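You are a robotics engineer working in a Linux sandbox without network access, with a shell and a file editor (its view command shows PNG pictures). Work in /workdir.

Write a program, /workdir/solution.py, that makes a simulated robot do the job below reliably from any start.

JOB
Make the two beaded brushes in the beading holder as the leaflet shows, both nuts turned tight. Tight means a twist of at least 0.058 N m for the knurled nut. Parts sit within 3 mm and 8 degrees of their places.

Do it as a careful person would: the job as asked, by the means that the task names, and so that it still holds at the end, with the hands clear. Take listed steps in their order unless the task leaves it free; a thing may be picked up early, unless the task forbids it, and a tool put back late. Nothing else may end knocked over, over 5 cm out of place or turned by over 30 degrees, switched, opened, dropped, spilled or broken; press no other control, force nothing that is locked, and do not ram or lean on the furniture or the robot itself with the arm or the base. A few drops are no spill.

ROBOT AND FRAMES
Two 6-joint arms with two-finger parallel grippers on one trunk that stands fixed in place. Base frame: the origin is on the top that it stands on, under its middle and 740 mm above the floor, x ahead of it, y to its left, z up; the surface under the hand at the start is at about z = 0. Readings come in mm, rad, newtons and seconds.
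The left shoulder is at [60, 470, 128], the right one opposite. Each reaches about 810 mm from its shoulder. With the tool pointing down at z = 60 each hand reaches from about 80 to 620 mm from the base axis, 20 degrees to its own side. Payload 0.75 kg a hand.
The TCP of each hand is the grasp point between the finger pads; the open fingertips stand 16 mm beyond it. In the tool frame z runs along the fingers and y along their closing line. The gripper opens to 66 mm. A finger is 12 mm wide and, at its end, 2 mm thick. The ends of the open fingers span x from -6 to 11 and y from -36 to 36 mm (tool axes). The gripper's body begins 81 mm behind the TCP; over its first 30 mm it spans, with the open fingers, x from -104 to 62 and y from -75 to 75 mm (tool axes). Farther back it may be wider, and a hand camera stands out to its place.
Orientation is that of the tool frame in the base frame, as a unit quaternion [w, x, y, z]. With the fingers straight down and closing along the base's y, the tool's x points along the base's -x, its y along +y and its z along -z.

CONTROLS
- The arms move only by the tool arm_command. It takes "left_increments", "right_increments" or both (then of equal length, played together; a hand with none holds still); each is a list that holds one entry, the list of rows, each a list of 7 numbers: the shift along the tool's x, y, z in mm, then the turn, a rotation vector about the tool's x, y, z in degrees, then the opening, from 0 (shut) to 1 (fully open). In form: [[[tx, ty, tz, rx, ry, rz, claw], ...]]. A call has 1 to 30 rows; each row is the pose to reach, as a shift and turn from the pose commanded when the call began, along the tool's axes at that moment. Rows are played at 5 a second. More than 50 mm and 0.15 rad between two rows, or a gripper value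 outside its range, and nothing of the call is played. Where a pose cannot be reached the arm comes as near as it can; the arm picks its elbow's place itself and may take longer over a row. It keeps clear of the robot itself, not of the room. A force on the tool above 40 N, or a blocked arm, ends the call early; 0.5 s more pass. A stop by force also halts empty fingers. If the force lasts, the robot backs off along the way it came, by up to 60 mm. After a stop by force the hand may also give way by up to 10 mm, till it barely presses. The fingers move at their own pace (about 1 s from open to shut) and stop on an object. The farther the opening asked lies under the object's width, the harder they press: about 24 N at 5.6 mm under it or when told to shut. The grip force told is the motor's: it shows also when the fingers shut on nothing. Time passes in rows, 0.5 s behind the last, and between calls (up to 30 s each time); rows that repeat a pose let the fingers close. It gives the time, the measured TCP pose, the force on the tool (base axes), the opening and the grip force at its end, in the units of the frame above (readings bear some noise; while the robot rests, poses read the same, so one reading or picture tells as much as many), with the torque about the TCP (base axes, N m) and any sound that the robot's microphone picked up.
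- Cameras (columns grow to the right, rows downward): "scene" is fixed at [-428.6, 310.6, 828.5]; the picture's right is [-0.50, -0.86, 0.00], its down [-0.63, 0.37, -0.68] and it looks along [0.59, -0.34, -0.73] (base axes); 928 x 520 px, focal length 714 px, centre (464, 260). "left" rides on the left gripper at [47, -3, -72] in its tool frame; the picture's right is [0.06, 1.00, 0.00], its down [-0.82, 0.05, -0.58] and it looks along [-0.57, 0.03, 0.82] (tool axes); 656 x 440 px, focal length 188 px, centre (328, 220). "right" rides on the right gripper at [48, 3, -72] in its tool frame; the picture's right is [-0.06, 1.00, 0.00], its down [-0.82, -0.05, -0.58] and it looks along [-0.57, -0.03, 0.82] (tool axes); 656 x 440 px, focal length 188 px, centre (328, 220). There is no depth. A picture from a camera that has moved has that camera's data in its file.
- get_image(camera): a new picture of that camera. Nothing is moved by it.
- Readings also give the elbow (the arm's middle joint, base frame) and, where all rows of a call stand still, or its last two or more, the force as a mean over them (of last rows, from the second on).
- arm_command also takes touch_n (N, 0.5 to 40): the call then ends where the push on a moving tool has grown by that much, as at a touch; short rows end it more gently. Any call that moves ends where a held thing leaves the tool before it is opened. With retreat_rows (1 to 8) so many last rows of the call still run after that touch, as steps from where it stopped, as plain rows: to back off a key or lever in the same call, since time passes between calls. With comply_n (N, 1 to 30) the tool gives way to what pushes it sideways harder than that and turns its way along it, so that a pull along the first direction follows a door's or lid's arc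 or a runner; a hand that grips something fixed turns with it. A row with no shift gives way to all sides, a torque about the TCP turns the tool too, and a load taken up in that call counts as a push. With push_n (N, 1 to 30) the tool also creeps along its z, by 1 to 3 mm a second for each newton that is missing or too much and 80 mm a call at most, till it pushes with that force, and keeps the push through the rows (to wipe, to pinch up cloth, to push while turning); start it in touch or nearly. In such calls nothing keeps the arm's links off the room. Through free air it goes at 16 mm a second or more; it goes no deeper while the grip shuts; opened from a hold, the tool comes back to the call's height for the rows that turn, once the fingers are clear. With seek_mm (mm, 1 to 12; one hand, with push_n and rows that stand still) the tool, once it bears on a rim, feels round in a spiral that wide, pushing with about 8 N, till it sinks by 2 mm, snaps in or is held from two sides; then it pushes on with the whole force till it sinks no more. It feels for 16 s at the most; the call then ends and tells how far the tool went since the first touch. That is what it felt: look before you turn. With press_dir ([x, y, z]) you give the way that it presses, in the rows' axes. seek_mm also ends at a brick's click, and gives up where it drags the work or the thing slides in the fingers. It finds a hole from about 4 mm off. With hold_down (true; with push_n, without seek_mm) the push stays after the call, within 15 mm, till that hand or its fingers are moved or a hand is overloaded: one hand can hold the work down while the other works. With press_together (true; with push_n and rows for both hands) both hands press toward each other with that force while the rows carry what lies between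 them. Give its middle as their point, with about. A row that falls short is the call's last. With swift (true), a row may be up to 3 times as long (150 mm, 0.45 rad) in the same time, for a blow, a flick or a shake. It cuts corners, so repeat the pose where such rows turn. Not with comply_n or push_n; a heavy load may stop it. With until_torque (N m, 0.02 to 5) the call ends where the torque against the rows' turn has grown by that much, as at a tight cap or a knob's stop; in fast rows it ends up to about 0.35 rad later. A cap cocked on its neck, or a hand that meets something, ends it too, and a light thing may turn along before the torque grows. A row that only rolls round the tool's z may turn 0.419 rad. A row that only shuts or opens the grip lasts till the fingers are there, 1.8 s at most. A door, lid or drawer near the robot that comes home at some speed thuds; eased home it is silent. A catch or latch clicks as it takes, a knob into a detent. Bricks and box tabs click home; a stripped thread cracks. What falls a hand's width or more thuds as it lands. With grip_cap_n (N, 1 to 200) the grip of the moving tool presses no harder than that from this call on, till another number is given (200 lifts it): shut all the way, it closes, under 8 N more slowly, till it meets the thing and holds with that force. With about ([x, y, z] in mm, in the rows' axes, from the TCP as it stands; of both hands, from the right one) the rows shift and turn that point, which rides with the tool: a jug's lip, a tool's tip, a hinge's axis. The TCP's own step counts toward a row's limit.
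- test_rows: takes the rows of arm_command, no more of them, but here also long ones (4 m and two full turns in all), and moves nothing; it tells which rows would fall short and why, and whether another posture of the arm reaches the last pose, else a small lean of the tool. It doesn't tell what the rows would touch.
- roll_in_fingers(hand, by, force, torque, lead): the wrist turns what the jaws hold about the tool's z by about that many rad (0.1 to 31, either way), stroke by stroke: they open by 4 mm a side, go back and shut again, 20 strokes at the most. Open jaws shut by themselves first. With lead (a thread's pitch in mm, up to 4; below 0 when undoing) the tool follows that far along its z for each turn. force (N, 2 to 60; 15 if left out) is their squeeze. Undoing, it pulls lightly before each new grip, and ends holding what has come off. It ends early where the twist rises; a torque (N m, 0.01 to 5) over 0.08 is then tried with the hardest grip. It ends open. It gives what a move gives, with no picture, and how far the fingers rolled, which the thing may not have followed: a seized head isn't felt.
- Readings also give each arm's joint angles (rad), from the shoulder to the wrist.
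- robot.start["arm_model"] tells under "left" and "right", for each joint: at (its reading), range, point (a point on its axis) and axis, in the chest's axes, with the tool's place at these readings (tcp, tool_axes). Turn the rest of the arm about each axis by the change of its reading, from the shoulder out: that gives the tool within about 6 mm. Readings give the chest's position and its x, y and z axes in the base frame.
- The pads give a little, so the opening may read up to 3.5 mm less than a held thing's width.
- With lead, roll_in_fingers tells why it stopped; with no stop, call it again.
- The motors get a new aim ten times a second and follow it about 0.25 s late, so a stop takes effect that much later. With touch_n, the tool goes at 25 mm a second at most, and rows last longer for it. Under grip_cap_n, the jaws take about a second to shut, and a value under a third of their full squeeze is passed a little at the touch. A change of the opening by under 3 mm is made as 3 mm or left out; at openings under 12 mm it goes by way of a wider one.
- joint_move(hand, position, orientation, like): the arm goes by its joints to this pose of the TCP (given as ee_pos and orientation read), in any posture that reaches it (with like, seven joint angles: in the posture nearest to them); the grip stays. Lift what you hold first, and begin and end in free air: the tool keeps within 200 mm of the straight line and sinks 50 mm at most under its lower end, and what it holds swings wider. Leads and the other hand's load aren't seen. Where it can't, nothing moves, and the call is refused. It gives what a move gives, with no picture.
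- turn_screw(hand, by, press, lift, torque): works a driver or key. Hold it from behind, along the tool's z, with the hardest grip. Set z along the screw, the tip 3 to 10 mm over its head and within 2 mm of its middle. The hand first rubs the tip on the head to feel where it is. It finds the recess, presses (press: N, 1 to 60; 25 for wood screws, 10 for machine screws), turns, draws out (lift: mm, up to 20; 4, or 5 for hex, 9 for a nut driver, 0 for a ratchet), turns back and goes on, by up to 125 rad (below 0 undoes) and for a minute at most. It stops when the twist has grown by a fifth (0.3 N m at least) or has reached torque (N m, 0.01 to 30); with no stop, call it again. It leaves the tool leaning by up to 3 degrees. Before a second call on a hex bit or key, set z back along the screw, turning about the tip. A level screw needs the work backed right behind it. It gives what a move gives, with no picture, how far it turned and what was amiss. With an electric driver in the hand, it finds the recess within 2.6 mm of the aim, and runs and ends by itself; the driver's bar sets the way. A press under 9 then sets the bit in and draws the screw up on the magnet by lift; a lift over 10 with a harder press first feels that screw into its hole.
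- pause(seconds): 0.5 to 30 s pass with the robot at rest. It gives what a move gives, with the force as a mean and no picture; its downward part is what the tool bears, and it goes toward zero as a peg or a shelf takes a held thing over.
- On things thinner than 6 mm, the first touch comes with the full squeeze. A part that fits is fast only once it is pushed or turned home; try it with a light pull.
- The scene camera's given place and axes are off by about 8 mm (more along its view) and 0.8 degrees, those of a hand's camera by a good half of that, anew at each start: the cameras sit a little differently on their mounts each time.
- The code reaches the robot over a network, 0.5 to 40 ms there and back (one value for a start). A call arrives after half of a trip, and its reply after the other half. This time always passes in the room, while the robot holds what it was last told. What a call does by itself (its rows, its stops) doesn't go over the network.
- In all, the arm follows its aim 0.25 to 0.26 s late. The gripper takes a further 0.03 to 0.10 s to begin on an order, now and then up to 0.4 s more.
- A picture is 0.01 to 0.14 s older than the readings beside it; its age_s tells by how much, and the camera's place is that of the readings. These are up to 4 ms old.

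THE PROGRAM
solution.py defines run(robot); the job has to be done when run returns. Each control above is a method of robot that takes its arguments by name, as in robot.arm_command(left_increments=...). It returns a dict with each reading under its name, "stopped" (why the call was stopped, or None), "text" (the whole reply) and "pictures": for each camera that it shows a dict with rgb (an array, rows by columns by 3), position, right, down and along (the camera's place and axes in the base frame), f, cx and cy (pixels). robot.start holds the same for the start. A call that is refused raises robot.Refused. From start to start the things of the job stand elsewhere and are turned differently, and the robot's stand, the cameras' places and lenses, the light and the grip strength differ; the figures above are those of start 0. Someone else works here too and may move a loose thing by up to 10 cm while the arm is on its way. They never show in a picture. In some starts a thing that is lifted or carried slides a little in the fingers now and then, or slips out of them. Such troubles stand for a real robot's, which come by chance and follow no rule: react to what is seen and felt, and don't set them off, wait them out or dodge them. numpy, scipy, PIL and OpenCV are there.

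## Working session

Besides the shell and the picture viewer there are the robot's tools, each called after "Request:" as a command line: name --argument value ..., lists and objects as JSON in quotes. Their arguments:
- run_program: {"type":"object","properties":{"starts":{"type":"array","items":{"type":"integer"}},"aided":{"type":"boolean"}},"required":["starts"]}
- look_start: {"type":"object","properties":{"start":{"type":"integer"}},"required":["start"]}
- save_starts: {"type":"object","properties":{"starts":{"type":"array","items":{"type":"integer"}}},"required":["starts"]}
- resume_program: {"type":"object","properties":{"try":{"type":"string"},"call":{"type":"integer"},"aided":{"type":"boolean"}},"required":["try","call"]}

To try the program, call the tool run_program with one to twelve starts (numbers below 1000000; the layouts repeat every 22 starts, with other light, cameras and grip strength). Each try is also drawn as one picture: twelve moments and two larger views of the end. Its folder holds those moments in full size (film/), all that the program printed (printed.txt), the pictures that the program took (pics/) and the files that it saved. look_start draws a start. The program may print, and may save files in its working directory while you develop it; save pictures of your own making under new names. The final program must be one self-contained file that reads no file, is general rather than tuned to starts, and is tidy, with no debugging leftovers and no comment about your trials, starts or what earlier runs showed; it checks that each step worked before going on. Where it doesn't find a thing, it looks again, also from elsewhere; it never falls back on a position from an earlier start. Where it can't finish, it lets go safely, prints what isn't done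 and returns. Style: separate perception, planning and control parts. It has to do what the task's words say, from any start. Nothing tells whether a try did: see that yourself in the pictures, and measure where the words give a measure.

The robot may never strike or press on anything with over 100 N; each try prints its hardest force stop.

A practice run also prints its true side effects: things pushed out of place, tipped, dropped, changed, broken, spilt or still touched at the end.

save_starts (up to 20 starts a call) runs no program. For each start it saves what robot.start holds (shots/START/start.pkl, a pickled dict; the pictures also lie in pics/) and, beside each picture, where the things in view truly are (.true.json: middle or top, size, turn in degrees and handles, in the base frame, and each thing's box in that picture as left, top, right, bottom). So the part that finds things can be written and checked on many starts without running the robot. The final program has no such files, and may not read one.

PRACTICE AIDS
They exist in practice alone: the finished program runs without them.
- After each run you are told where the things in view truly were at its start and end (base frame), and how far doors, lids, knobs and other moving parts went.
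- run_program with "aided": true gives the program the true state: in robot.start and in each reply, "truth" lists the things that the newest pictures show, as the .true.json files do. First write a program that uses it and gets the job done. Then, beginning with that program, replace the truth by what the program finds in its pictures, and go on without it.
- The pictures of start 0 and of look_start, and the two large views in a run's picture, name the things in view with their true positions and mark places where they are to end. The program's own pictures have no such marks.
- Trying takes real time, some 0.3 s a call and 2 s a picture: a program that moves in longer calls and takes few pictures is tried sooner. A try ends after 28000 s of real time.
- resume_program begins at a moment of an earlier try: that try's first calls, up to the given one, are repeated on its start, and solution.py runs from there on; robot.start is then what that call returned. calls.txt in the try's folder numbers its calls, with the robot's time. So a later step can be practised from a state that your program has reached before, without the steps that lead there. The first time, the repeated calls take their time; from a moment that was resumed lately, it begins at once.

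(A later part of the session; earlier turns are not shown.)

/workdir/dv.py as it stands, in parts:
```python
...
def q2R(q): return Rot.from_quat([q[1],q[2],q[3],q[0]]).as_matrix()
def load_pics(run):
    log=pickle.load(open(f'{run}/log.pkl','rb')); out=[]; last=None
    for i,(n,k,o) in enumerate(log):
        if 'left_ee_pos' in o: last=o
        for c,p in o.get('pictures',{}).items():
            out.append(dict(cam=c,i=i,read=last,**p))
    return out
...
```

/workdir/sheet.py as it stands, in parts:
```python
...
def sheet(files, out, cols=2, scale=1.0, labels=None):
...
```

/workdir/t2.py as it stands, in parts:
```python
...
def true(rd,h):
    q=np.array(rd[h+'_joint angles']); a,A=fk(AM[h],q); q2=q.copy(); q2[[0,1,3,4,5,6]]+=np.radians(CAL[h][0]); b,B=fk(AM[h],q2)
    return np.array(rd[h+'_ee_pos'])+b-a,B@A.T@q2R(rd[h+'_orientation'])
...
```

```bash
cd /workdir && cat dv.py calib.py calib2.py kin.py kin2.py t2.py sheet.py plot.py
```

```text
import pickle, numpy as np, cv2, json, glob
from sheet import sheet
from scipy.spatial.transform import Rotation as Rot
np.set_printoptions(precision=2,suppress=True,linewidth=170)
def q2R(q): return Rot.from_quat([q[1],q[2],q[3],q[0]]).as_matrix()
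def load_pics(run):
    log=pickle.load(open(f'{run}/log.pkl','rb')); out=[]; last=None
    for i,(n,k,o) in enumerate(log):
        if 'left_ee_pos' in o: last=o
        for c,p in o.get('pictures',{}).items():
            out.append(dict(cam=c,i=i,read=last,**p))
    return out
def camR(p):
    R=np.stack([p['right'],p['down'],p['along']],1); u,s,vt=np.linalg.svd(R); return u@vt
def proj(P,c,R,f,cx,cy):
    Q=(np.asarray(P,float)-c)@R
    return Q[...,:2]/Q[...,2:]*f+[cx,cy]
def box(c,s):
    x,y,z=c; a,b,h=s; V=np.array([[x+i*a/2,y+j*b/2,z+k*h] for k in (0,1) for i,j in((-1,-1),(1,-1),(1,1),(-1,1))])
    return [(V[i],V[j]) for i,j in [(0,1),(1,2),(2,3),(3,0),(4,5),(5,6),(6,7),(7,4),(0,4),(1,5),(2,6),(3,7)]]
from dv import *
from scipy.ndimage import map_coordinates
from scipy.optimize import least_squares
from scipy.sparse import lil_matrix
# params: holder cx,cy,hx,hy,hz,sx,sy,sd ; board cx,cy,x,y,z ; rest cx,cy,x,y,z
G0=np.array([165,-45,56,176,70,19,26,40, 165,225,110,280,8, 172,-285,140,146,6.])
def samples(g):
    P=[];T=[];N1=[];N2=[];K=[]
    def seg(a,b,n1,n2,k,n):
        for t in (np.arange(n)+.5)/n*.9+.05:
            P.append(a+(b-a)*t);T.append((b-a)/np.linalg.norm(b-a));N1.append(n1);N2.append(n2);K.append(k)
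    E=np.eye(3)
    for (cx,cy,a,b,h),cnt in (((g[0],g[1],g[2],g[3],g[4]),(10,24,8)),(g[8:13],(12,24,0)),(g[13:18],(14,14,0))):
        c=np.array([cx,cy,h/2]); s=np.array([a,b,h])/2
        for ax in range(3):
            i,j=[k for k in range(3) if k!=ax]
            for u in (-1,1):
                for v in (-1,1):
                    m=c+E[i]*s[i]*u+E[j]*s[j]*v
                    if cnt[ax]: seg(m-E[ax]*s[ax],m+E[ax]*s[ax],E[i]*u,E[j]*v,0,cnt[ax])
    for sg in (-1,1):
        c=np.array([g[0],g[1]+sg*g[7],g[4]]); s=np.array([g[5],g[6]])/2
        for ax in (0,1):
            for u in (-1,1):
                m=c+E[1-ax]*s[1-ax]*u
                seg(m-E[ax]*s[ax]*.8,m+E[ax]*s[ax]*.8,E[2],-E[1-ax]*u,1,5)
    return [np.array(v) for v in (P,T,N1,N2,K)]
def feats(rgb):
    f=rgb.astype(np.float32); s=f.sum(2)+30
    return dict(w=cv2.GaussianBlur((f[...,0]-f[...,1]),(0,0),.6),wn=(f[...,0]-f[...,1])/s,l=cv2.GaussianBlur(f.mean(2),(0,0),.6))
def match(F,S,c,R,p,rng):
    P,T,N1,N2,K=S; V=c-P
    f1=(V*N1).sum(1)>0; f2=(V*N2).sum(1)>0
    z=((P-c)@R)[:,2]
    vis=np.where(K==0,f1!=f2,f1)&(z>20)
    I=np.nonzero(vis)[0]; k=(p['f'],p['cx'],p['cy'])
    u=proj(P[I],c,R,*k); t=proj(P[I]+T[I]*.1,c,R,*k)-u; t/=np.linalg.norm(t,axis=1)[:,None]; n=np.stack([-t[:,1],t[:,0]],1)
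    o=np.where((K[I]==0)[:,None],N1[I]+N2[I],N2[I]); d=proj(P[I]+o*.1,c,R,*k)-u
    n*=np.sign((d*n).sum(1))[:,None]
    H,W=F['l'].shape
    ok=(u[:,0]>5)&(u[:,0]<W-5)&(u[:,1]>5)&(u[:,1]<H-5); I,u,n=I[ok],u[ok],n[ok]
    s=np.arange(-rng-3,rng+3.01,.5); X=u[:,None]+s[None,:,None]*n[:,None]-.5
    g=lambda a:map_coordinates(F[a],[X[...,1],X[...,0]],order=1,mode='nearest')
    w,wn,l=g('w'),g('wn'),g('l'); soc=(K[I]==1)[:,None]
    v=np.where(soc,l,w); G=(v[:,5:-7]-v[:,7:-5])
    good=np.where(soc,(wn[:,2:-10]>.04)&(l[:,10:-2]<.75*l[:,2:-10])&(wn[:,10:-2]>.02),(wn[:,2:-10]>.045)&(wn[:,10:-2]<0.0)&(l[:,10:-2]>45))
    ss=s[6:-6]; sc=G*good*np.exp(-.5*(ss/(rng*1.0))**2)
    j=np.clip(sc.argmax(1),1,len(ss)-2); r=np.arange(len(I)); a,b,cc=G[r,j-1],G[r,j],G[r,j+1]
    ok=(sc[r,j]>4)&(b>=a)&(b>=cc); off=ss[j]+.25*(a-cc)/np.minimum(a-2*b+cc,-1e-6)
    return I[ok],(u+off[:,None]*n)[ok],n[ok]
def pose(p,x): 
    R=camR(p); return p['position']+R@x[:3],R@Rot.from_rotvec(x[3:]).as_matrix()
def fit(p,S,x=None,ranges=(20,14,9,5,3,2)):
    F=feats(p['rgb']); x=np.zeros(6) if x is None else x
    for rng in ranges:
        I,u,n=match(F,S,*pose(p,x),p,rng)
        def res(x): return np.r_[((proj(S[0][I],*pose(p,x),p['f'],p['cx'],p['cy'])-u)*n).sum(1),x[:3]/15*rng/8,x[3:]/.1*rng/8]
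        r=least_squares(res,x,loss='cauchy',f_scale=rng/5); x=r.x
    return x,(I,u,n),r.fun[:-6]
def draw(p,S,x,m):
    im=p['rgb'][:,:,::-1].copy(); c,R=pose(p,x)
    for q in proj(S[0][m[0]],c,R,p['f'],p['cx'],p['cy']): cv2.circle(im,np.int32((q-.5)*16),14,(255,0,0),-1,cv2.LINE_AA,4)
    return im
if __name__=='__main__':
    P=[p for r in ('005_start4','005_start26') for p in load_pics('runs/'+r) if p['i']>0 and p['cam']!='scene' and p['read'][p['cam']+'_ee_pos'][2]<260]
    g=G0.copy(); X=[None]*len(P)
    for it in range(3):
        S=samples(g); O=[fit(p,S,x,(20,14,9,5,3) if it<2 else (3,2)) for p,x in zip(P,[None]*len(P) if it<2 else X)]; X=[o[0] for o in O]
        use=[i for i,o in enumerate(O) if (abs(o[2])<1.5).sum()>70]
        free=[2,3,4,5,6,7,9,10,11,12,13,14,15,16,17,8]
        def res(v):
            gg=g.copy(); gg[free]=v[:len(free)]; PP=samples(gg)[0]; out=[]
            for k,i in enumerate(use):
                p=P[i]; I,u,n=O[i][1]; x=v[len(free)+6*k:][:6]
                out.append(((proj(PP[I],*pose(p,x),p['f'],p['cx'],p['cy'])-u)*n).sum(1))
            out.append([(gg[9]-225)*100,(gg[8]-165)*100,(gg[14]+285)*30])
            return np.concatenate(out)
        v=np.r_[g[free],np.concatenate([X[i] for i in use])]; M=lil_matrix((len(res(v)),len(v))); M[:,:len(free)]=1; a=0
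        for k,i in enumerate(use):
            m=len(O[i][1][0]); M[a:a+m,len(free)+6*k:len(free)+6*k+6]=1; a+=m
        r=least_squares(res,v,jac_sparsity=M,loss='cauchy',f_scale=.6,x_scale='jac',max_nfev=25); g[free]=r.x[:len(free)]
        for k,i in enumerate(use): X[i]=r.x[len(free)+6*k:][:6]
        print(len(use),len(P),g,np.median(abs(r.fun)),flush=True)
    pickle.dump((g,X,use,[o[1] for o in O]),open('calib.pkl','wb'))
    S=samples(g); sheet([draw(P[i],S,X[i],O[i][1]) for i in range(0,len(P),16)],'v/a.png',3)
from calib import *
P=[dict(p,run=k) for k,r in enumerate(('005_start4','005_start26')) for p in load_pics('runs/'+r) if p['i']>0 and p['cam']!='scene' and p['read'][p['cam']+'_ee_pos'][2]<260]
g=np.array([165,-45,58,174,70,17,27,40, 165,225,110,276,8, 174,-285,142,148,6.]); X=[None]*len(P)
lens=np.zeros((4,4)); ci=lambda p:p['run']*2+(p['cam']=='right')
def pr(Pw,p,x,L):
    c,R=pose(p,x); Q=(Pw-c)@R; q=Q[:,:2]/Q[:,2:]
    return q*(1+L[0]+L[1]*(q*q).sum(1))[:,None]*p['f']+[p['cx']+L[2],p['cy']+L[3]]
free=[0,1,2,3,4,5,6,7,10,11,12,13,15,16,17]
for it in range(5):
    S=samples(g); O=[fit(p,S,x,(20,14,9,5,3) if it<3 else (4,3)) for p,x in zip(P,[None]*len(P) if it<3 else X)]; X=[o[0] for o in O]
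    use=[i for i,o in enumerate(O) if (abs(o[2])<1.5).sum()>55]
    for gn in range(8):
        PP=samples(g)[0]; dP=[(samples(g+np.eye(len(g))[k]*.01)[0]-PP) for k in free]; nf=len(free)+16
        H=np.zeros((nf+6*len(use),)*2); b=np.zeros(len(H)); allr=[]
        for k,i in enumerate(use):
            p=P[i]; I,u,n=O[i][1]; L=lens[ci(p)]; r_=lambda Pw,x,L:((pr(Pw,p,x,L)-u)*n).sum(1); r=r_(PP[I],X[i],L)
            J=[(r_(PP[I]+d[I],X[i],L)-r)/.01 for d in dP]+[(r_(PP[I],X[i],L+e*1e-5)-r)/1e-5 for e in np.eye(4)]+[(r_(PP[I],X[i]+e*1e-5,L)-r)/1e-5 for e in np.eye(6)]
            J=np.array(J).T; w=1/(1+(r/.5)**2); idx=np.r_[0:len(free),len(free)+4*ci(p)+np.arange(4),nf+6*k+np.arange(6)]
            H[np.ix_(idx,idx)]+=J.T@(J*w[:,None]); b[idx]-=J.T@(w*r); allr.append(r)
            H[idx[-6:],idx[-6:]]+=np.r_[[1e-4]*3,[1]*3]
        li=len(free)+np.arange(16); pw=np.tile([1e2,1e2,1e-2,1e-2],4) if it>=3 else 1e12; H[li,li]+=pw; b[li]-=pw*lens.ravel()
        d=np.linalg.solve(H,b); g[free]+=d[:len(free)]; lens+=d[li].reshape(4,4)
        for k,i in enumerate(use): X[i]=X[i]+d[nf+6*k:][:6]
    print(len(use),g,np.median(abs(np.concatenate(allr))),flush=True)
    if it==2: pickle.dump((g.copy(),list(X),use,[o[1] for o in O]),open('calib.pkl','wb'))
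print(np.round(lens*[100,100,1,1],2))
from calib import *
def fk(m,q,frames=False):
    R=np.eye(3); t=np.zeros(3); A=[];Pn=[]
    for j in range(7):
        a=np.array(m['axis'][j]); p=np.array(m['point'][j])
        if not a.any(): A.append(a);Pn.append(p); continue
        a=a/np.linalg.norm(a); A.append(R@a); Pn.append(R@p+t+[0,0,128])
        Rj=Rot.from_rotvec(a*(q[j]-m['at'][j])).as_matrix(); t=t+R@(p-Rj@p); R=R@Rj
    o=(R@np.array(m['tcp'])+t+[0,0,128],R@np.array(m['tool_axes']).T)
    return o+(np.array(A),np.array(Pn)) if frames else o
if __name__=='__main__':
    P=[dict(p,run=k) for k,r in enumerate(('005_start4','005_start26')) for p in load_pics('runs/'+r) if p['i']>0 and p['cam']!='scene' and p['read'][p['cam']+'_ee_pos'][2]<260]
    g,X,use,M=pickle.load(open('calib.pkl','rb'))
    AM=[pickle.load(open(f'runs/{r}/log.pkl','rb'))[0][2]['arm_model'] for r in ('005_start4','005_start26')]
    D={}
    for i in use:
        p=P[i]; h=p['cam']; rd=p['read']; q=np.array(rd[h+'_joint angles']); pe=np.array(rd[h+'_ee_pos']); Re=q2R(rd[h+'_orientation'])
        c,R=pose(p,X[i]); c=c+[0,0,1.1]; R0=camR(p); cm=Re.T@(p['position']-pe); Rm=Re.T@R0
        Rt=R@Rm.T; pt=c-Rt@cm; pf,Rf=fk(AM[p['run']][h],q)
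        D.setdefault((p['run'],h),[]).append(dict(q=q,pe=pe,Re=Re,pt=pt,Rt=Rt,n=len(M[i][0]),i=i,cm=cm,Rm=Rm,m=AM[p['run']][h],F=rd[h+'_wrist_force']))
    pickle.dump(D,open('kin.pkl','wb'))
    for k,v in D.items():
        print(k,v[0]['cm'],v[0]['Rm'].ravel())
        for d in v[:12]:
            pf,Rf=fk(d['m'],d['q'])
            print(d['q'][[0,1,3,4,5,6]],'dp',d['pt']-d['pe'],'dr tool',np.degrees(Rot.from_matrix(d['Re'].T@d['Rt']).as_rotvec()),'base',np.degrees(Rot.from_matrix(d['Rt']@d['Re'].T).as_rotvec()),'fk',np.round(pf-d['pe'],1),d['n'])
from kin import *
D=pickle.load(open('kin.pkl','rb')); JJ=[0,1,3,4,5,6]
def rows(d,feat):
    pf,Rf,A,Pn=fk(d['m'],d['q'],True); A=A[JJ];Pn=Pn[JJ]; pe,Re=d['pe'],d['Re']
    c=pe+Re@d['cm']
    J=np.concatenate([np.cross(A,c-Pn),A],1).T
    # gravity torques
    coms=[(1,(Pn[1]+Pn[2])/2*.6+Pn[2]*.4,.8),(2,(Pn[2]+Pn[3])/2,.32),(3,(Pn[3]+Pn[4])/2,.41),(4,(Pn[4]+Pn[5])/2,.11),(5,pe+Re@[5,0,-110],.6)]
    tau=np.array([sum(A[j]@np.cross(p-Pn[j],[0,0,-9.81*m]) for k,p,m in coms if k>=j) for j in range(6)])/1000
    cols=[J,np.block([[Re,np.zeros((3,3))],[np.zeros((3,3)),Re]])]
    if 'g' in feat: cols.append((J*tau)[:,1:5])
    if 'b' in feat: cols.append((J*np.tanh(tau/.1))[:,3:5])
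    if 's' in feat: cols.append(J*(d['q'][JJ]-[1,0,1.6,0,1.4,0]))
    if 'f' in feat:
        F=np.array(d['F']); cols.append((J*np.tanh(np.cross(A,pe-Pn)@F/300))[:,:3])
    ct=d['pt']+d['Rt']@d['cm']
    return np.concatenate(cols,1),np.r_[ct-c,Rot.from_matrix(d['Rt']@Re.T).as_rotvec()],tau
W=np.r_[1,1,1,200,200,200]
for k,v in D.items():
  print(k)
  for feat in ('','g','gb','gbs','gbf'):
    R=[rows(d,feat) for d in v]; A=np.concatenate([r[0]*W[:,None] for r in R]); b=np.concatenate([r[1]*W for r in R]); w=np.ones(len(b))
    for _ in range(10):
        x=np.linalg.solve(A.T@(A*w[:,None])+np.diag(np.r_[[400]*6,[.01]*3,[1e4]*3,[400]*(A.shape[1]-12)])*.1,A.T@(w*b)); r=A@x-b; w=1/(1+(r/.6)**2)
    r=r.reshape(-1,6); print(feat,'rms',1.48*np.median(abs(r),0)*[1,1,1,.286,.286,.286],'off',np.degrees(x[:6]),'mount',x[6:9],np.degrees(x[9:12]),np.degrees(x[12:]))
from kin import *
P=load_pics('runs/008_start4')[3:]; AM=pickle.load(open('runs/008_start4/log.pkl','rb'))[0][2]['arm_model']
CAL={'left':([-0.4,-0.14,0.7,1.78,-1.08,-0.35],[-0.06,-1.97,2.93],[-0.26,-0.4,0.03]),'right':([0.35,0.22,0.24,-0.52,-0.76,3.16],[-0.22,0.01,0.62],[-0.23,-0.42,0.12])}
def true(rd,h):
    q=np.array(rd[h+'_joint angles']); a,A=fk(AM[h],q); q2=q.copy(); q2[[0,1,3,4,5,6]]+=np.radians(CAL[h][0]); b,B=fk(AM[h],q2)
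    return np.array(rd[h+'_ee_pos'])+b-a,B@A.T@q2R(rd[h+'_orientation'])
def cam(p):
    h=p['cam']; rd=p['read']; Re=q2R(rd[h+'_orientation']); pt,Rt=true(rd,h)
    return pt+Rt@(Re.T@(p['position']-rd[h+'_ee_pos'])+CAL[h][1]),Rt@Rot.from_rotvec(np.radians(CAL[h][2])).as_matrix()@Re.T@camR(p)
def rect(p,o,u,v,ur,vr,s):
    U,V=np.meshgrid(np.arange(ur[0],ur[1],1/s),np.arange(vr[0],vr[1],1/s)); uv=proj(o+U[...,None]*u+V[...,None]*v,*cam(p),p['f'],p['cx'],p['cy'])-.5
    im=cv2.remap(p['rgb'][:,:,::-1],np.float32(uv[...,0]),np.float32(uv[...,1]),cv2.INTER_CUBIC); im=np.uint8(255*(im/255)**.6)
    for a in range(int(np.ceil(ur[0]/20)*20),ur[1],20): x=int((a-ur[0])*s); im[::4,x]=(0,0,255); cv2.putText(im,str(a),(x-10,12),0,.4,(255,0,0))
    for a in range(int(np.ceil(vr[0]/20)*20),vr[1],20): y=int((a-vr[0])*s); im[y,::4]=(0,0,255); cv2.putText(im,str(a),(0,y+4),0,.4,(255,0,0))
    return im
if __name__=='__main__':
    ims=[]
    for k,ax,off in ((0,0,-33),(2,1,0),(4,1,0)):
        pt,Rt=true(P[k]['read'],'left'); ims.append(rect(P[k],pt+Rt[:,1]*off*(ax==0)*0,Rt[:,ax],Rt[:,2],(-120,100),(-250,40),2.8))
    sheet(ims,'v/a.png',3)
import sys, cv2, numpy as np
def sheet(files, out, cols=2, scale=1.0, labels=None):
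    ims=[cv2.imread(f) if isinstance(f,str) else f for f in files]
    ims=[cv2.resize(i,None,fx=scale,fy=scale,interpolation=cv2.INTER_AREA if scale<1 else cv2.INTER_CUBIC) for i in ims]
    h=max(i.shape[0] for i in ims); w=max(i.shape[1] for i in ims)
    rows=(len(ims)+cols-1)//cols
    S=np.zeros((rows*h,cols*w,3),np.uint8)
    for k,i in enumerate(ims):
        r,c=divmod(k,cols); S[r*h:r*h+i.shape[0],c*w:c*w+i.shape[1]]=i
        if labels: cv2.putText(S,str(labels[k]),(c*w+5,r*h+18),0,0.55,(0,0,255),2)
    cv2.imwrite(out,S)
import numpy as np, cv2
def plot(series,W=620,H=330,title=''):
    im=np.full((H,W,3),255,np.uint8); X=np.concatenate([np.asarray(s[0],float) for s in series]); Y=np.concatenate([np.asarray(s[1],float) for s in series])
    x0,x1,y0,y1=X.min(),X.max()+1e-9,Y.min(),Y.max()+1e-9
    f=lambda x,y:np.int32(np.stack([45+(np.asarray(x)-x0)/(x1-x0)*(W-55),H-20-(np.asarray(y)-y0)/(y1-y0)*(H-40)],-1))
    def ticks(a,b):
        s=10**np.floor(np.log10((b-a)/2)); s*=2 if (b-a)/s>10 else 1
        return np.arange(np.ceil(a/s)*s,b,s)
    for t in ticks(y0,y1): cv2.line(im,f(x0,t),f(x1,t),(225,)*3); cv2.putText(im,f'{t:.3g}',(2,f(x0,t)[1]+4),0,.4,(0,0,0))
    for t in ticks(x0,x1): cv2.line(im,f(t,y0),f(t,y1),(225,)*3); cv2.putText(im,f'{t:.3g}',(f(t,y0)[0]-8,H-5),0,.4,(0,0,0))
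    for s,c in zip(series,[(255,0,0),(0,0,255),(0,160,0),(200,0,200),(0,160,200),(0,0,0)]*9):
        P=f(s[0],s[1])
        if len(s)<3: cv2.polylines(im,[P],False,c,1,cv2.LINE_AA)
        for p in P: cv2.circle(im,p,2,c,-1)
    cv2.putText(im,title,(60,14),0,.5,(0,0,0)); return im
```

View /workdir/start0/pics/000_scene.png

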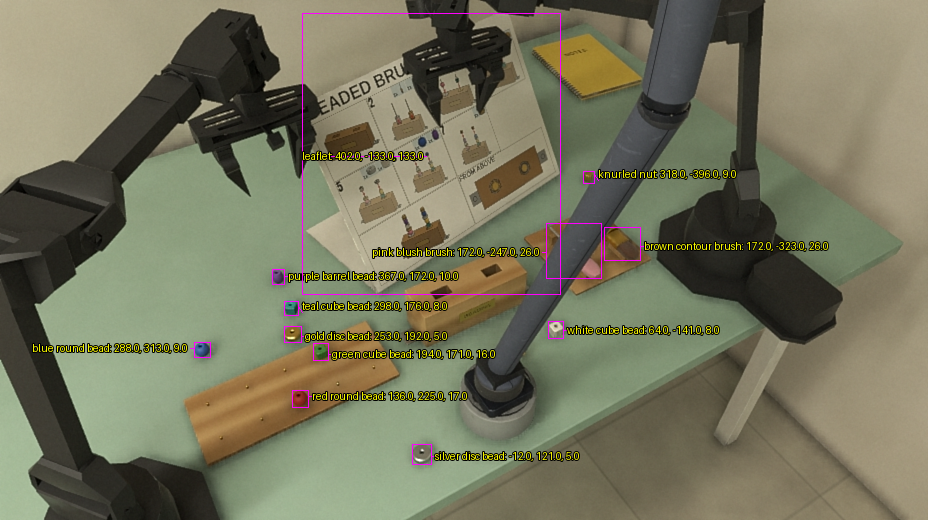

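```bash
cd /workdir && ls runs runs/008_start4 runs/008_start4/pics v | head -100; cat shots/4/pics/*scene*.true.json | head -c 3500; cat exp4.py
```

```text
runs:
003_start4
004_start4
005_start26
005_start4
006_start4
007_start4
008_start4

runs/008_start4:
calls.txt
film
film.png
log.pkl
out.pkl
pics
printed.txt
solution.py

runs/008_start4/pics:
000_left.json
000_left.png
000_right.json
000_right.png
000_scene.json
000_scene.png
006_right.json
006_right.png
009_right.json
009_right.png
011_right.json
011_right.png
014_right.json
014_right.png
016_right.json
016_right.png
021_right.json
021_right.png
026_left.json
026_left.png
030_left.json
030_left.png
035_left.json
035_left.png
040_left.json
040_left.png
044_left.json
044_left.png

v:
a.png
b.png
s1.png
s5.png
s9.png
{"time_s": 0.0, "things": [{"name": "pink blush brush", "centre": [172.0, -247.0, 26.0], "size": [27.0, 27.0, 135.0], "yaw": -90.0, "tilt": 90, "foot_top_z": [13.0, 40.0], "box": [584, 206, 601, 286]}, {"name": "pink round bead", "centre": [283.0, 10.0, 9.0], "size": [21.0, 21.0, 18.0], "yaw": -121.0, "tilt": 0, "foot_top_z": [0.0, 18.0], "box": [434, 171, 447, 183]}, {"name": "gold disc bead", "centre": [91.0, 50.0, 5.0], "size": [24.0, 24.0, 10.0], "yaw": 17.0, "tilt": 0, "foot_top_z": [0.0, 10.0], "box": [400, 278, 415, 293]}, {"name": "white cube bead", "centre": [52.0, 95.0, 8.0], "size": [16.0, 16.0, 16.0], "yaw": 8.0, "tilt": 0, "foot_top_z": [0.0, 16.0], "box": [372, 301, 383, 313]}, {"name": "purple barrel bead", "centre": [183.0, 460.0, 10.0], "size": [17.0, 17.0, 20.0], "yaw": -50.0, "tilt": 0, "foot_top_z": [0.0, 20.0], "box": [162, 211, 175, 223]}, {"name": "brown contour brush", "centre": [172.0, -323.0, 26.0], "size": [27.0, 27.0, 135.0], "yaw": -90.0, "tilt": 90, "foot_top_z": [13.0, 40.0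], "box": [630, 209, 647, 289]}, {"name": "teal cube bead", "centre": [77.0, 339.0, 8.0], "size": [16.0, 16.0, 16.0], "yaw": 15.0, "tilt": 0, "foot_top_z": [0.0, 16.0], "box": [224, 277, 237, 289]}, {"name": "yellow barrel bead", "centre": [357.0, 323.0, 10.0], "size": [17.0, 17.0, 20.0], "yaw": -167.0, "tilt": 0, "foot_top_z": [0.0, 20.0], "box": [258, 121, 270, 132]}, {"name": "silver disc bead", "centre": [89.0, -165.0, 5.0], "size": [24.0, 24.0, 10.0], "yaw": -179.0, "tilt": 0, "foot_top_z": [0.0, 10.0], "box": [531, 287, 546, 302]}, {"name": "blue round bead", "centre": [283.0, 228.0, 9.0], "size": [21.0, 21.0, 18.0], "yaw": 132.0, "tilt": 0, "foot_top_z": [0.0, 18.0], "box": [307, 163, 319, 176]}, {"name": "knurled nut", "centre": [38.0, -128.0, 9.0], "size": [18.0, 18.0, 17.0], "yaw": -166.0, "tilt": 0, "foot_top_z": [0.0, 17.0], "box": [509, 318, 521, 330]}, {"name": "knurled nut", "centre": [297.0, -231.0, 9.0], "size": [18.0, 18.0, 17.0], "yaw": 19.0, "tilt": 0, "foot_top_z": [0.0, 17.0], "box": [576, 172, 588, 184]}, {"name": "notebook", "centre": [625.0, -620.0, 7.0], "size": [155.0, 210.0, 13.0], "yaw": -95.0, "tilt": 0, "foot_top_z": [0.0, 13.0], "box": [755, 0, 813, 73]}, {"name": "red round bead", "centre": [136.0, 225.0, 17.0], "size": [21.0, 21.0, 18.0], "yaw": -90.0, "tilt": 0, "foot_top_z": [8.0, 26.0], "box": [297, 245, 310, 257]}, {"name": "green cube bead", "centre": [194.0, 171.0, 16.0], "size": [16.0, 16.0, 16.0], "yaw": -90.0, "tilt": 0, "foot_top_z": [8.0, 24.0], "box": [334, 214, 346, 226]}, {"name": "leaflet", "centre": [447.0, 58.0, 133.0], "size": [420.0, 193.0, 265.0], "yaw": -80.0, "tilt": 0, "foot_top_z": [0.0, 265.0], "box": [264, 0, 549, 152]}]}def run(robot):
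    x=X(robot)
    x.go('left',[220,170,230],down(0))
    x.go('right',[220,-200,260],down(90)); x.go('right',[220,-60,330],down(90,-55),hold=3)
    for y in (0,-45,-90,-180):
        x.go('left',[220,170,230],down(y),hold=2); x.pic('right')
    x.claw['left']=.3; x.go('left',[220,170,230],down(-90),hold=4); x.pic('right'); x.claw['left']=1
    x.go('left',[220,300,250],down(0))
    x.go('right',[220,-200,260],down(90)); x.go('right',[200,-200,120],down(110,-35),hold=3); x.pic('right')
    x.go('right',[260,-250,260],down(0))
    for y in (140,40):
        x.go('left',[330,y+40,170],down(0)); x.go('left',[345,y,95],down(10,-20),hold=2); x.pic('left')
    x.go('left',[300,200,200],down(0))
    for p in ((283,228),(357,323),(183,460)):
        x.go('left',[p[0],p[1],80],down(0)); x.go('left',[p[0],p[1],35],down(0),hold=2); x.pic('left'); x.go('left',[p[0],p[1],80],down(0))
    x.go('left',[200,200,200],down(-90))
    res=[]
    for z in (20,150):
      for yaw in (-180,-135,-90,-45,0):
        for ang in (0,45,90):
            lo,hi=30,200
            for _ in range(6):
                r=(lo+hi)/2; p0,R0=x.cmd['left']; u=np.array([np.cos(np.radians(ang)),np.sin(np.radians(ang)),0])
                P=[(np.array([200,200,200.]),down((yaw-90)/2)),(np.array([100,200,200.]),down(yaw)),(u*200*[.8,1,0]+[0,40,z],down(yaw)),(u*r+[0,0,z],down(yaw))]
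                rows=[[*map(float,R0.T@(p-p0)),*map(float,np.degrees(Rot.from_matrix(R0.T@R).as_rotvec())),1.] for p,R in P]
                t=robot.test_rows(left_increments=[rows])['text']
                if 'row' in t and 'short' in t: lo=r; why=t
                else: hi=r; ok=t
            res.append((z,yaw,ang,hi,why,ok))
    pickle.dump(res,open('out.pkl','wb'))
    x.save()
```

```bash
cd /workdir && python -c "
from dv import *
P=[p for p in load_pics('runs/005_start4') if p['cam']!='scene']
print(len(P))
sheet([p['rgb'][:,:,::-1] for p in P[2::12]][:6],'v/a.png',2)
for p in P[2::12]: print(p['cam'],p['read'][p['cam']+'_ee_pos'],p['read'][p['cam']+'_orientation'])
import pickle
s=pickle.load(open('shots/4/start.pkl','rb'))
print(s.keys()); print(s['arm_model'])
print(s['text'][:1500])
"
```

```text
94
left [193.4, 240.1, 127.3] [0.003, 0.875, 0.484, 0.0]
left [217.5, 93.0, 163.6] [-0.002, -0.144, 0.99, -0.007]
left [187.7, 201.0, 128.7] [0.002, 0.735, 0.678, -0.005]
left [252.8, 348.4, 288.7] [-0.003, -0.003, 1.0, -0.013]
right [156.2, -90.6, 126.4] [0.002, -0.504, 0.863, -0.007]
right [172.5, -207.8, 163.8] [0.006, -0.459, 0.888, -0.005]
right [166.1, -145.9, 162.1] [0.005, -0.379, 0.925, -0.007]
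right [258.5, -327.4, 295.9] [-0.001, 0.003, 1.0, -0.004]
dict_keys(['stopped', 'text', 'clock', 'left_ee_pos', 'left_orientation', 'left_wrist_force', 'left_moment', 'left_grip_width', 'left_gripper_force', 'left_joint angles', 'left_elbow', 'right_ee_pos', 'right_orientation', 'right_wrist_force', 'right_moment', 'right_grip_width', 'right_gripper_force', 'right_joint angles', 'right_elbow', 'chest position', 'chest axes', 'pictures', 'arm_model'])
{'left': {'at': [0.61558, -0.27786, 0.0, 1.38946, 0.00227, 2.03889, 0.61697], 'range': [[-3.05433, 3.05433], [-1.81514, 1.22173], [0.0, 0.0], [0.03491, 3.10669], [-3.05433, 3.05433], [-1.8326, 2.19911], [-3.05433, 3.05433]], 'point': [[60.0, 470.0, -48.0], [60.0, 470.0, 0.0], [60.0, 470.0, 0.0], [39.6, 484.5, 304.9], [185.9, 380.9, 393.5], [259.1, 329.2, 437.8], [258.2, 329.5, 333.1]], 'axis': [[0.0, 0.0, -1.0], [0.5775, 0.8164, 0.0], [0.0, 0.0, 0.0], [0.5775, 0.8164, 0.0], [-0.7318, 0.5176, -0.4432], [0.5782, 0.8159, -0.002], [0.0084, -0.0036, 1.0]], 'slides': [False, False, False, False, False, False, False], 'tcp': [257.5, 329.9, 238.1], 'tool_axes': [[-1.0, -0.0013, 0.0076], [-0.0012, 1.0, 0.0036], [-0.0077, 0.0036, -1.0]]}, 'right': {'at': [0.00122, -0.06807, 0.0, 1.7284, -0.00157, 1.49069, -0.00454], 'range': [[-3.05433, 3.05433], [-1.81514, 1.22173], [0.0, 0.0], [0.03491, 3.10669], [-3.05433, 3.05433], [-1.8326, 2.19911], [-3.05433, 3.05433]], 'point': [[60.0, -470.0, -48.0], [60.0, -470.0, 0.0], [60.0, -470.0, 0.0], [99.0, -470.0, 303.4], [298.2, -469.7, 285.5], [397.8, -469.6, 276.6], [396.8, -469.8, 171.8]], 'axis': [[0.0, 0.0, 1.0], [-0.0012, 1.0, 0.0], [0.0, 0.0, 0.0], [-0.0012, 1.0, 0.0], [0.996, 0.0012, -0.0894], [-0.0014, 1.0, -0.0015], [-0.0094, -0.0016, -1.0]], 'slides': [False, False, False, False, False, False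, False], 'tcp': [396.0, -469.9, 76.8], 'tool_axes': [[-1.0, -0.005, 0.0086], [-0.0051, 1.0, -0.0015], [-0.0086, -0.0015, -1.0]]}}
clock: 0.0
left_ee_pos: [257.4, 329.9, 366.1]
left_orientation: [-0.003, -0.001, 1.0, 0.002]
left_wrist_force: [0.4, -0.4, -0.4]
left_moment: [-0.04, 0.01, -0.03]
left_grip_width: 65.9
left_gripper_force: 0.0
left_joint angles: [0.616, -0.278, 0.0, 1.389, 0.002, 2.039, 0.618]
left_elbow: [40.0, 484.2, 433.0]
right_ee_pos: [396.1, -470.1, 204.9]
right_orientation: [-0.004, -0.003, 1.0, -0.001]
right_wrist_force: [0.1, 0.1, 0.7]
right_moment: [0.02, 0.0, 0.02]
right_grip_width: 65.9
right_gripper_force: 0.0
right_joint angles: [0.002, -0.068, 0.0, 1.728, -0.002, 1.491, -0.005]
right_elbow: [98.9, -470.0, 431.0]
chest position: [0.0, -0.0, 128.1]
chest axes: [[1.0, 0.0, 0.0], [0.0, 1.0, 0.0], [0.0, 0.0, 1.0]]
```

View /workdir/v/a.png

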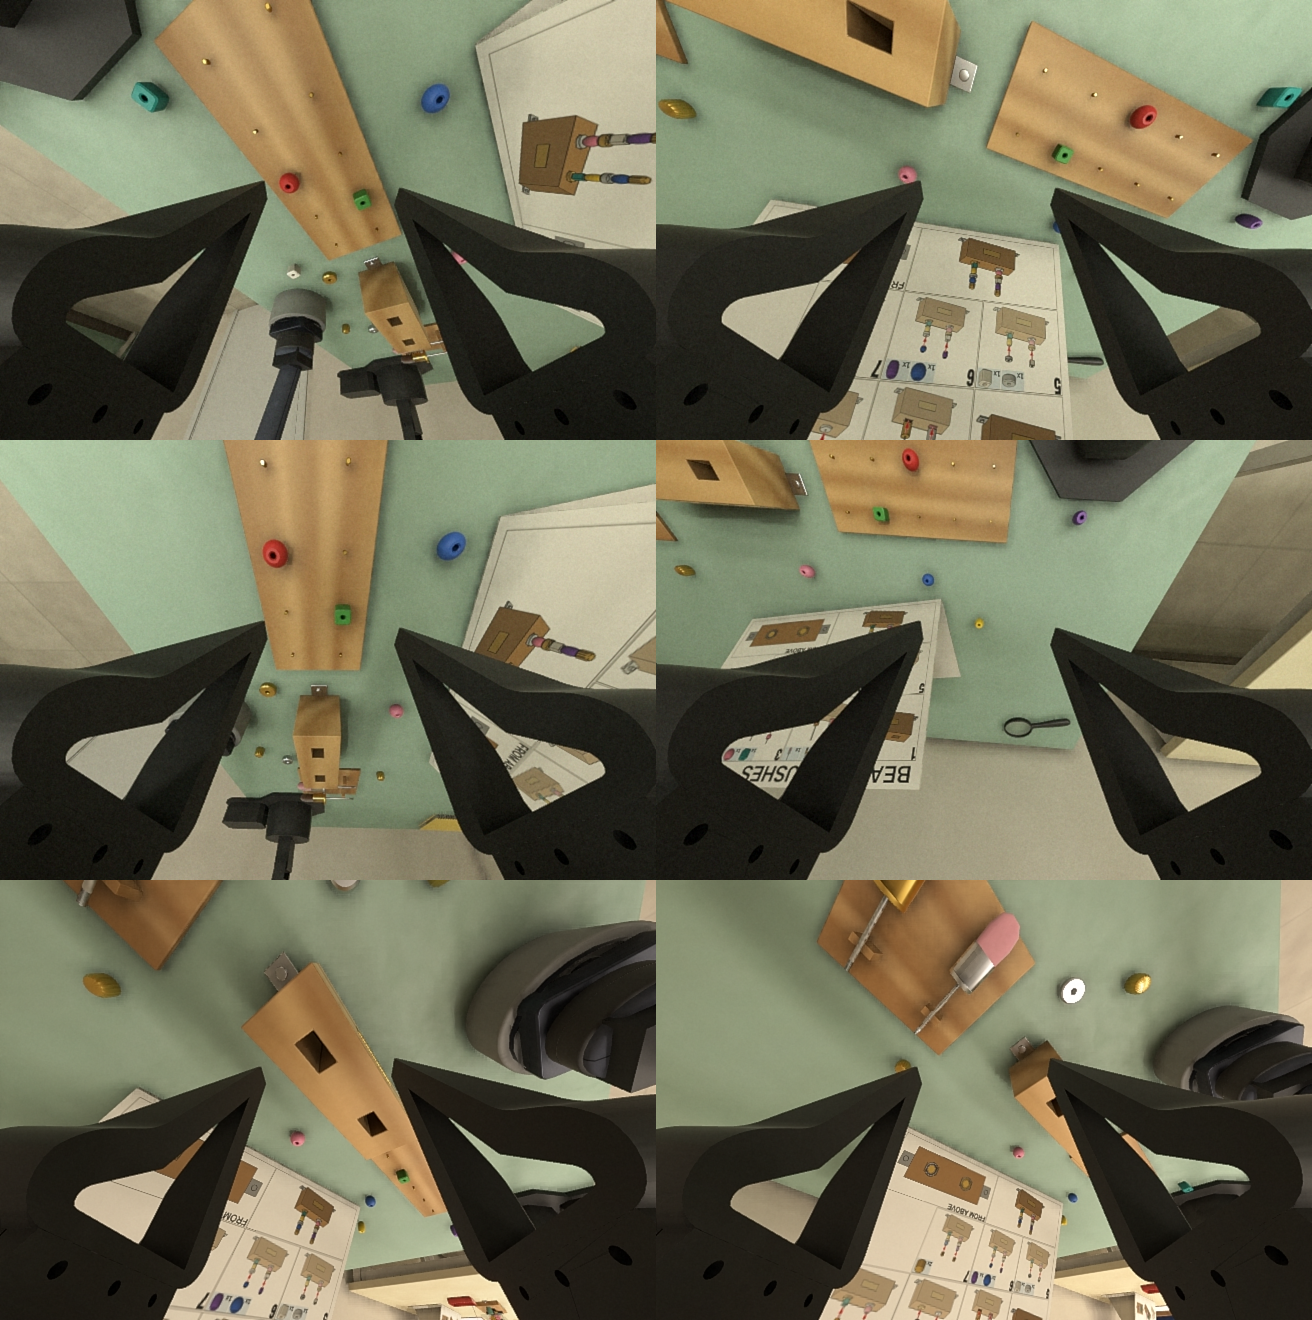

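```bash
cd /workdir && cat > t5.py <<'EOF'
from dv import *
def rx(a): return Rot.from_rotvec([a,0,0]).as_matrix()
def ry(a): return Rot.from_rotvec([0,a,0]).as_matrix()
def rz(a): return Rot.from_rotvec([0,0,a]).as_matrix()
T=np.array([[0,0,1],[0,1,0],[-1,0,0.]])
for run in ('005_start4','005_start26'):
    log=pickle.load(open(f'runs/{run}/log.pkl','rb'))
    for h,s in (('left',-1),('right',1)):
        m=log[0][2]['arm_model'][h]; P=np.array(m['point'])
        print(h,P[1],np.linalg.norm(P[3]-P[1]),np.linalg.norm(P[5]-P[3]),np.linalg.norm(m['tcp']-P[5]),log[0][2]['chest position'])
        E=[]
        for n,k,o in log:
            if 'left_ee_pos' not in o: continue
            q=np.array(o[h+'_joint angles'])[[0,1,3,4,5,6]]
            R1=rz(s*q[0]); e=np.array([60,-470*s,128])+R1@ry(q[1])@[60,0,300]; R3=R1@ry(q[1]+q[2]-np.pi/2); w=e+R3@[300,0,0]; R=R3@rx(s*q[3])@ry(q[4])@rx(s*q[5])@T
            p=w+R[:,2]*200
            E.append(np.r_[R.T@(o[h+'_ee_pos']-p),1000*Rot.from_matrix(R.T@q2R(o[h+'_orientation'])).as_rotvec(),R1.T@(o[h+'_ee_pos']-p)])
        E=np.array(E); print(E.mean(0),E.std(0))
p=log[0][2]['pictures']['left']; print({k:v for k,v in p.items() if k!='rgb'})
for s in range(22):
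    import glob
    th={}
    for f in glob.glob(f'shots/{s}/pics/*.true.json'):
        for t in json.load(open(f))['things']: th[t['name']]=t
    l=th.get('leaflet'); print(s,l['centre'][:2],l['yaw'],pickle.load(open(f'shots/{s}/start.pkl','rb'))['left_ee_pos'],pickle.load(open(f'shots/{s}/start.pkl','rb'))['right_ee_pos'])
EOF
python t5.py
```

```text
left [ 60. 470.   0.] 305.925513810143 299.9345761995439 199.70763630868 [0.0, -0.0, 128.1]
[ 0.31  0.1  -0.26 -0.19 -0.7   0.15 -0.36 -0.03  0.27] [0.22 0.24 0.27 0.96 0.94 1.09 0.17 0.21 0.27]
right [  60. -470.    0.] 305.8963223054504 299.9997333332148 199.8083331595557 [0.0, -0.0, 128.1]
[ 0.27 -0.22 -0.14 -0.37 -0.36  1.15 -0.36 -0.19  0.15] [0.23 0.34 0.25 1.06 1.19 0.84 0.2  0.29 0.24]
left [ 60. 470.   0.] 305.8964857594804 299.9437447255735 199.70843747823974 [0.1, 0.1, 127.8]
[ 0.18  0.34 -0.02 -0.35 -0.59 -0.25 -0.37  0.23  0.01] [0.22 0.31 0.3  1.01 0.98 1.03 0.18 0.25 0.3 ]
right [  60. -470.    0.] 305.8963223054504 300.00868320766983 199.70833733222057 [0.1, 0.1, 127.8]
[ 0.26  0.01 -0.21  0.36 -0.65  0.5  -0.33  0.06  0.21] [0.19 0.3  0.24 0.93 1.07 0.68 0.2  0.2  0.25]
{'position': array([228.6, 311.7, 419.4]), 'right': array([-0.06,  1.  ,  0.01]), 'down': array([0.82, 0.05, 0.57]), 'along': array([ 0.57,  0.04, -0.82]), 'f': 187.7, 'cx': 328.0, 'cy': 220.0, 'age_s': 0.129}
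0 [402.0, -133.0] -77.0 [319.4, 154.1, 239.1] [326.9, -136.2, 239.1]
1 [459.0, 71.0] -83.0 [271.5, 318.9, 338.1] [395.8, -469.4, 205.1]
2 [468.0, 42.0] -103.0 [319.8, 343.0, 306.0] [289.1, -24.3, 237.9]
3 [451.0, -92.0] -79.0 [300.5, 393.8, 303.1] [395.8, -470.4, 204.2]
4 [447.0, 58.0] -80.0 [257.4, 329.9, 366.1] [396.1, -470.1, 204.9]
5 [422.0, -174.0] -96.0 [311.5, 170.0, 239.6] [349.5, -58.7, 237.9]Traceback (most recent call last):
  File "/workdir/t5.py", line 25, in <module>
    l=th.get('leaflet'); print(s,l['centre'][:2],l['yaw'],pickle.load(open(f'shots/{s}/start.pkl','rb'))['left_ee_pos'],pickle.load(open(f'shots/{s}/start.pkl','rb'))['right_ee_pos'])
                                 ~^^^^^^^^^^
TypeError: 'NoneType' object is not subscriptable
```

```bash
cd /workdir && python -c "
from sheet import sheet
sheet([f'shots/{s}/pics/000_scene.png' for s in (14,21,7,1,9,16)],'v/a.png',2,0.75,labels=(14,21,7,1,9,16))"; python - <<'EOF'
import pickle
g=pickle.load(open('/workdir/calib.pkl','rb'))[0]; print(g.round(2))
EOF
```

```text
[ 165.03  -49.7    59.75  169.59   66.53   16.79   27.79   42.02  165.
  225.    109.41  268.64    6.86  177.27 -285.    144.74  149.69    4.13]
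```

View /workdir/v/a.png

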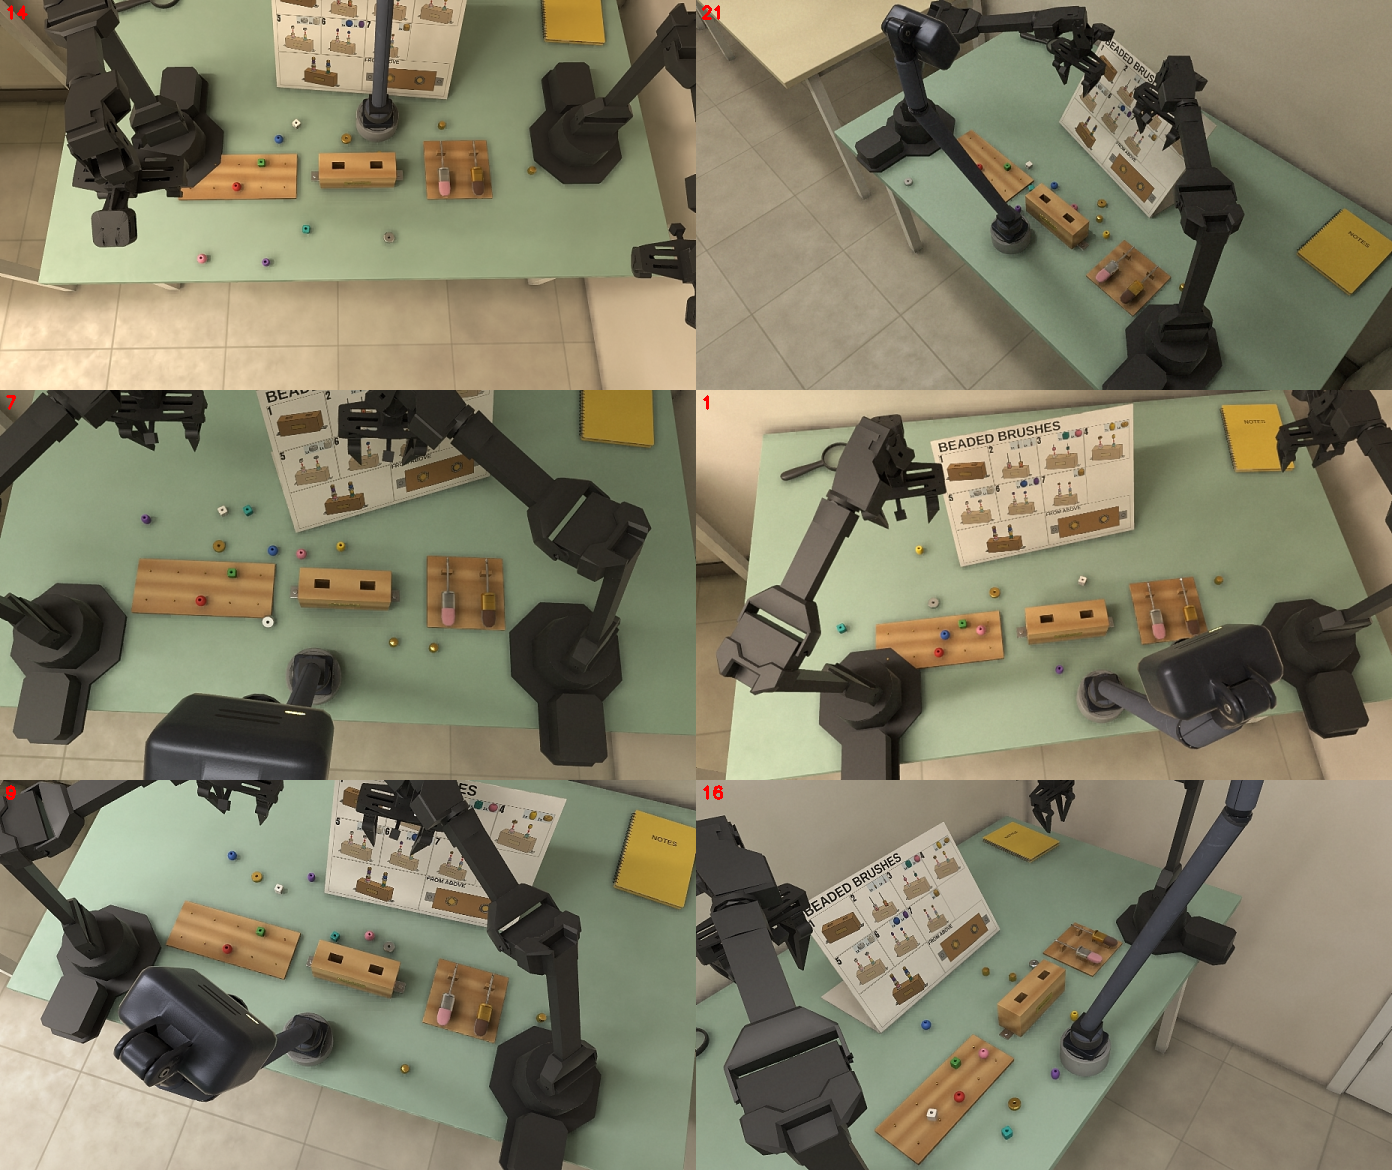

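```bash
cd /workdir && cat > t6.py <<'EOF'
from dv import *
ims=[]
T=[]
for s in list(range(26))+[44,45]:
    st=pickle.load(open(f'shots/{s}/start.pkl','rb'))
    for c,p in st['pictures'].items():
        f=cv2.GaussianBlur(p['rgb'].astype(np.float32),(0,0),1)+8
        a=np.log(f[...,0]/f[...,1]); b=np.log(f[...,2]/f[...,1]); l=f.mean(2)
        ok=l>60
        H=np.histogram2d(b[ok],a[ok],bins=(110,80),range=((-1.2,.4),(-.5,.6)))[0]
        g=ok&(a<-.03)&(a+b<-.15)
        T.append((np.median(a[g]),np.median(b[g]),np.median(l[g]),g.mean(),p['f']))
        if s<14 :
            im=cv2.applyColorMap(np.uint8(255*np.log1p(H)/np.log1p(H.max())),cv2.COLORMAP_JET)[::-1].copy()
            im[:,36]=255; im[27]=255
            ims.append(im)
T=np.array(T); print(T.min(0),T.max(0)); print(T[::3].min(0),T[::3].max(0)); print(np.unique(T[:,4]))
sheet(ims,'v/a.png',12,1.4)
EOF
python t6.py
```

```text
[  nan   nan   nan   0.  187.7] [   nan    nan    nan   0.61 714.3 ]
[ -0.21  -0.25 114.2    0.23 573.7 ] [ -0.04  -0.1  162.86   0.61 714.3 ]
[187.7 573.7 617.  633.6 642.1 649.2 668.4 707.2 710.4 712.1 714.3]
numpy/_core/fromnumeric.py:3860: RuntimeWarning: Mean of empty slice.
  return _methods._mean(a, axis=axis, dtype=dtype,
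numpy/_core/_methods.py:144: RuntimeWarning: invalid value encountered in divide
  ret = ret.dtype.type(ret / rcount)
```

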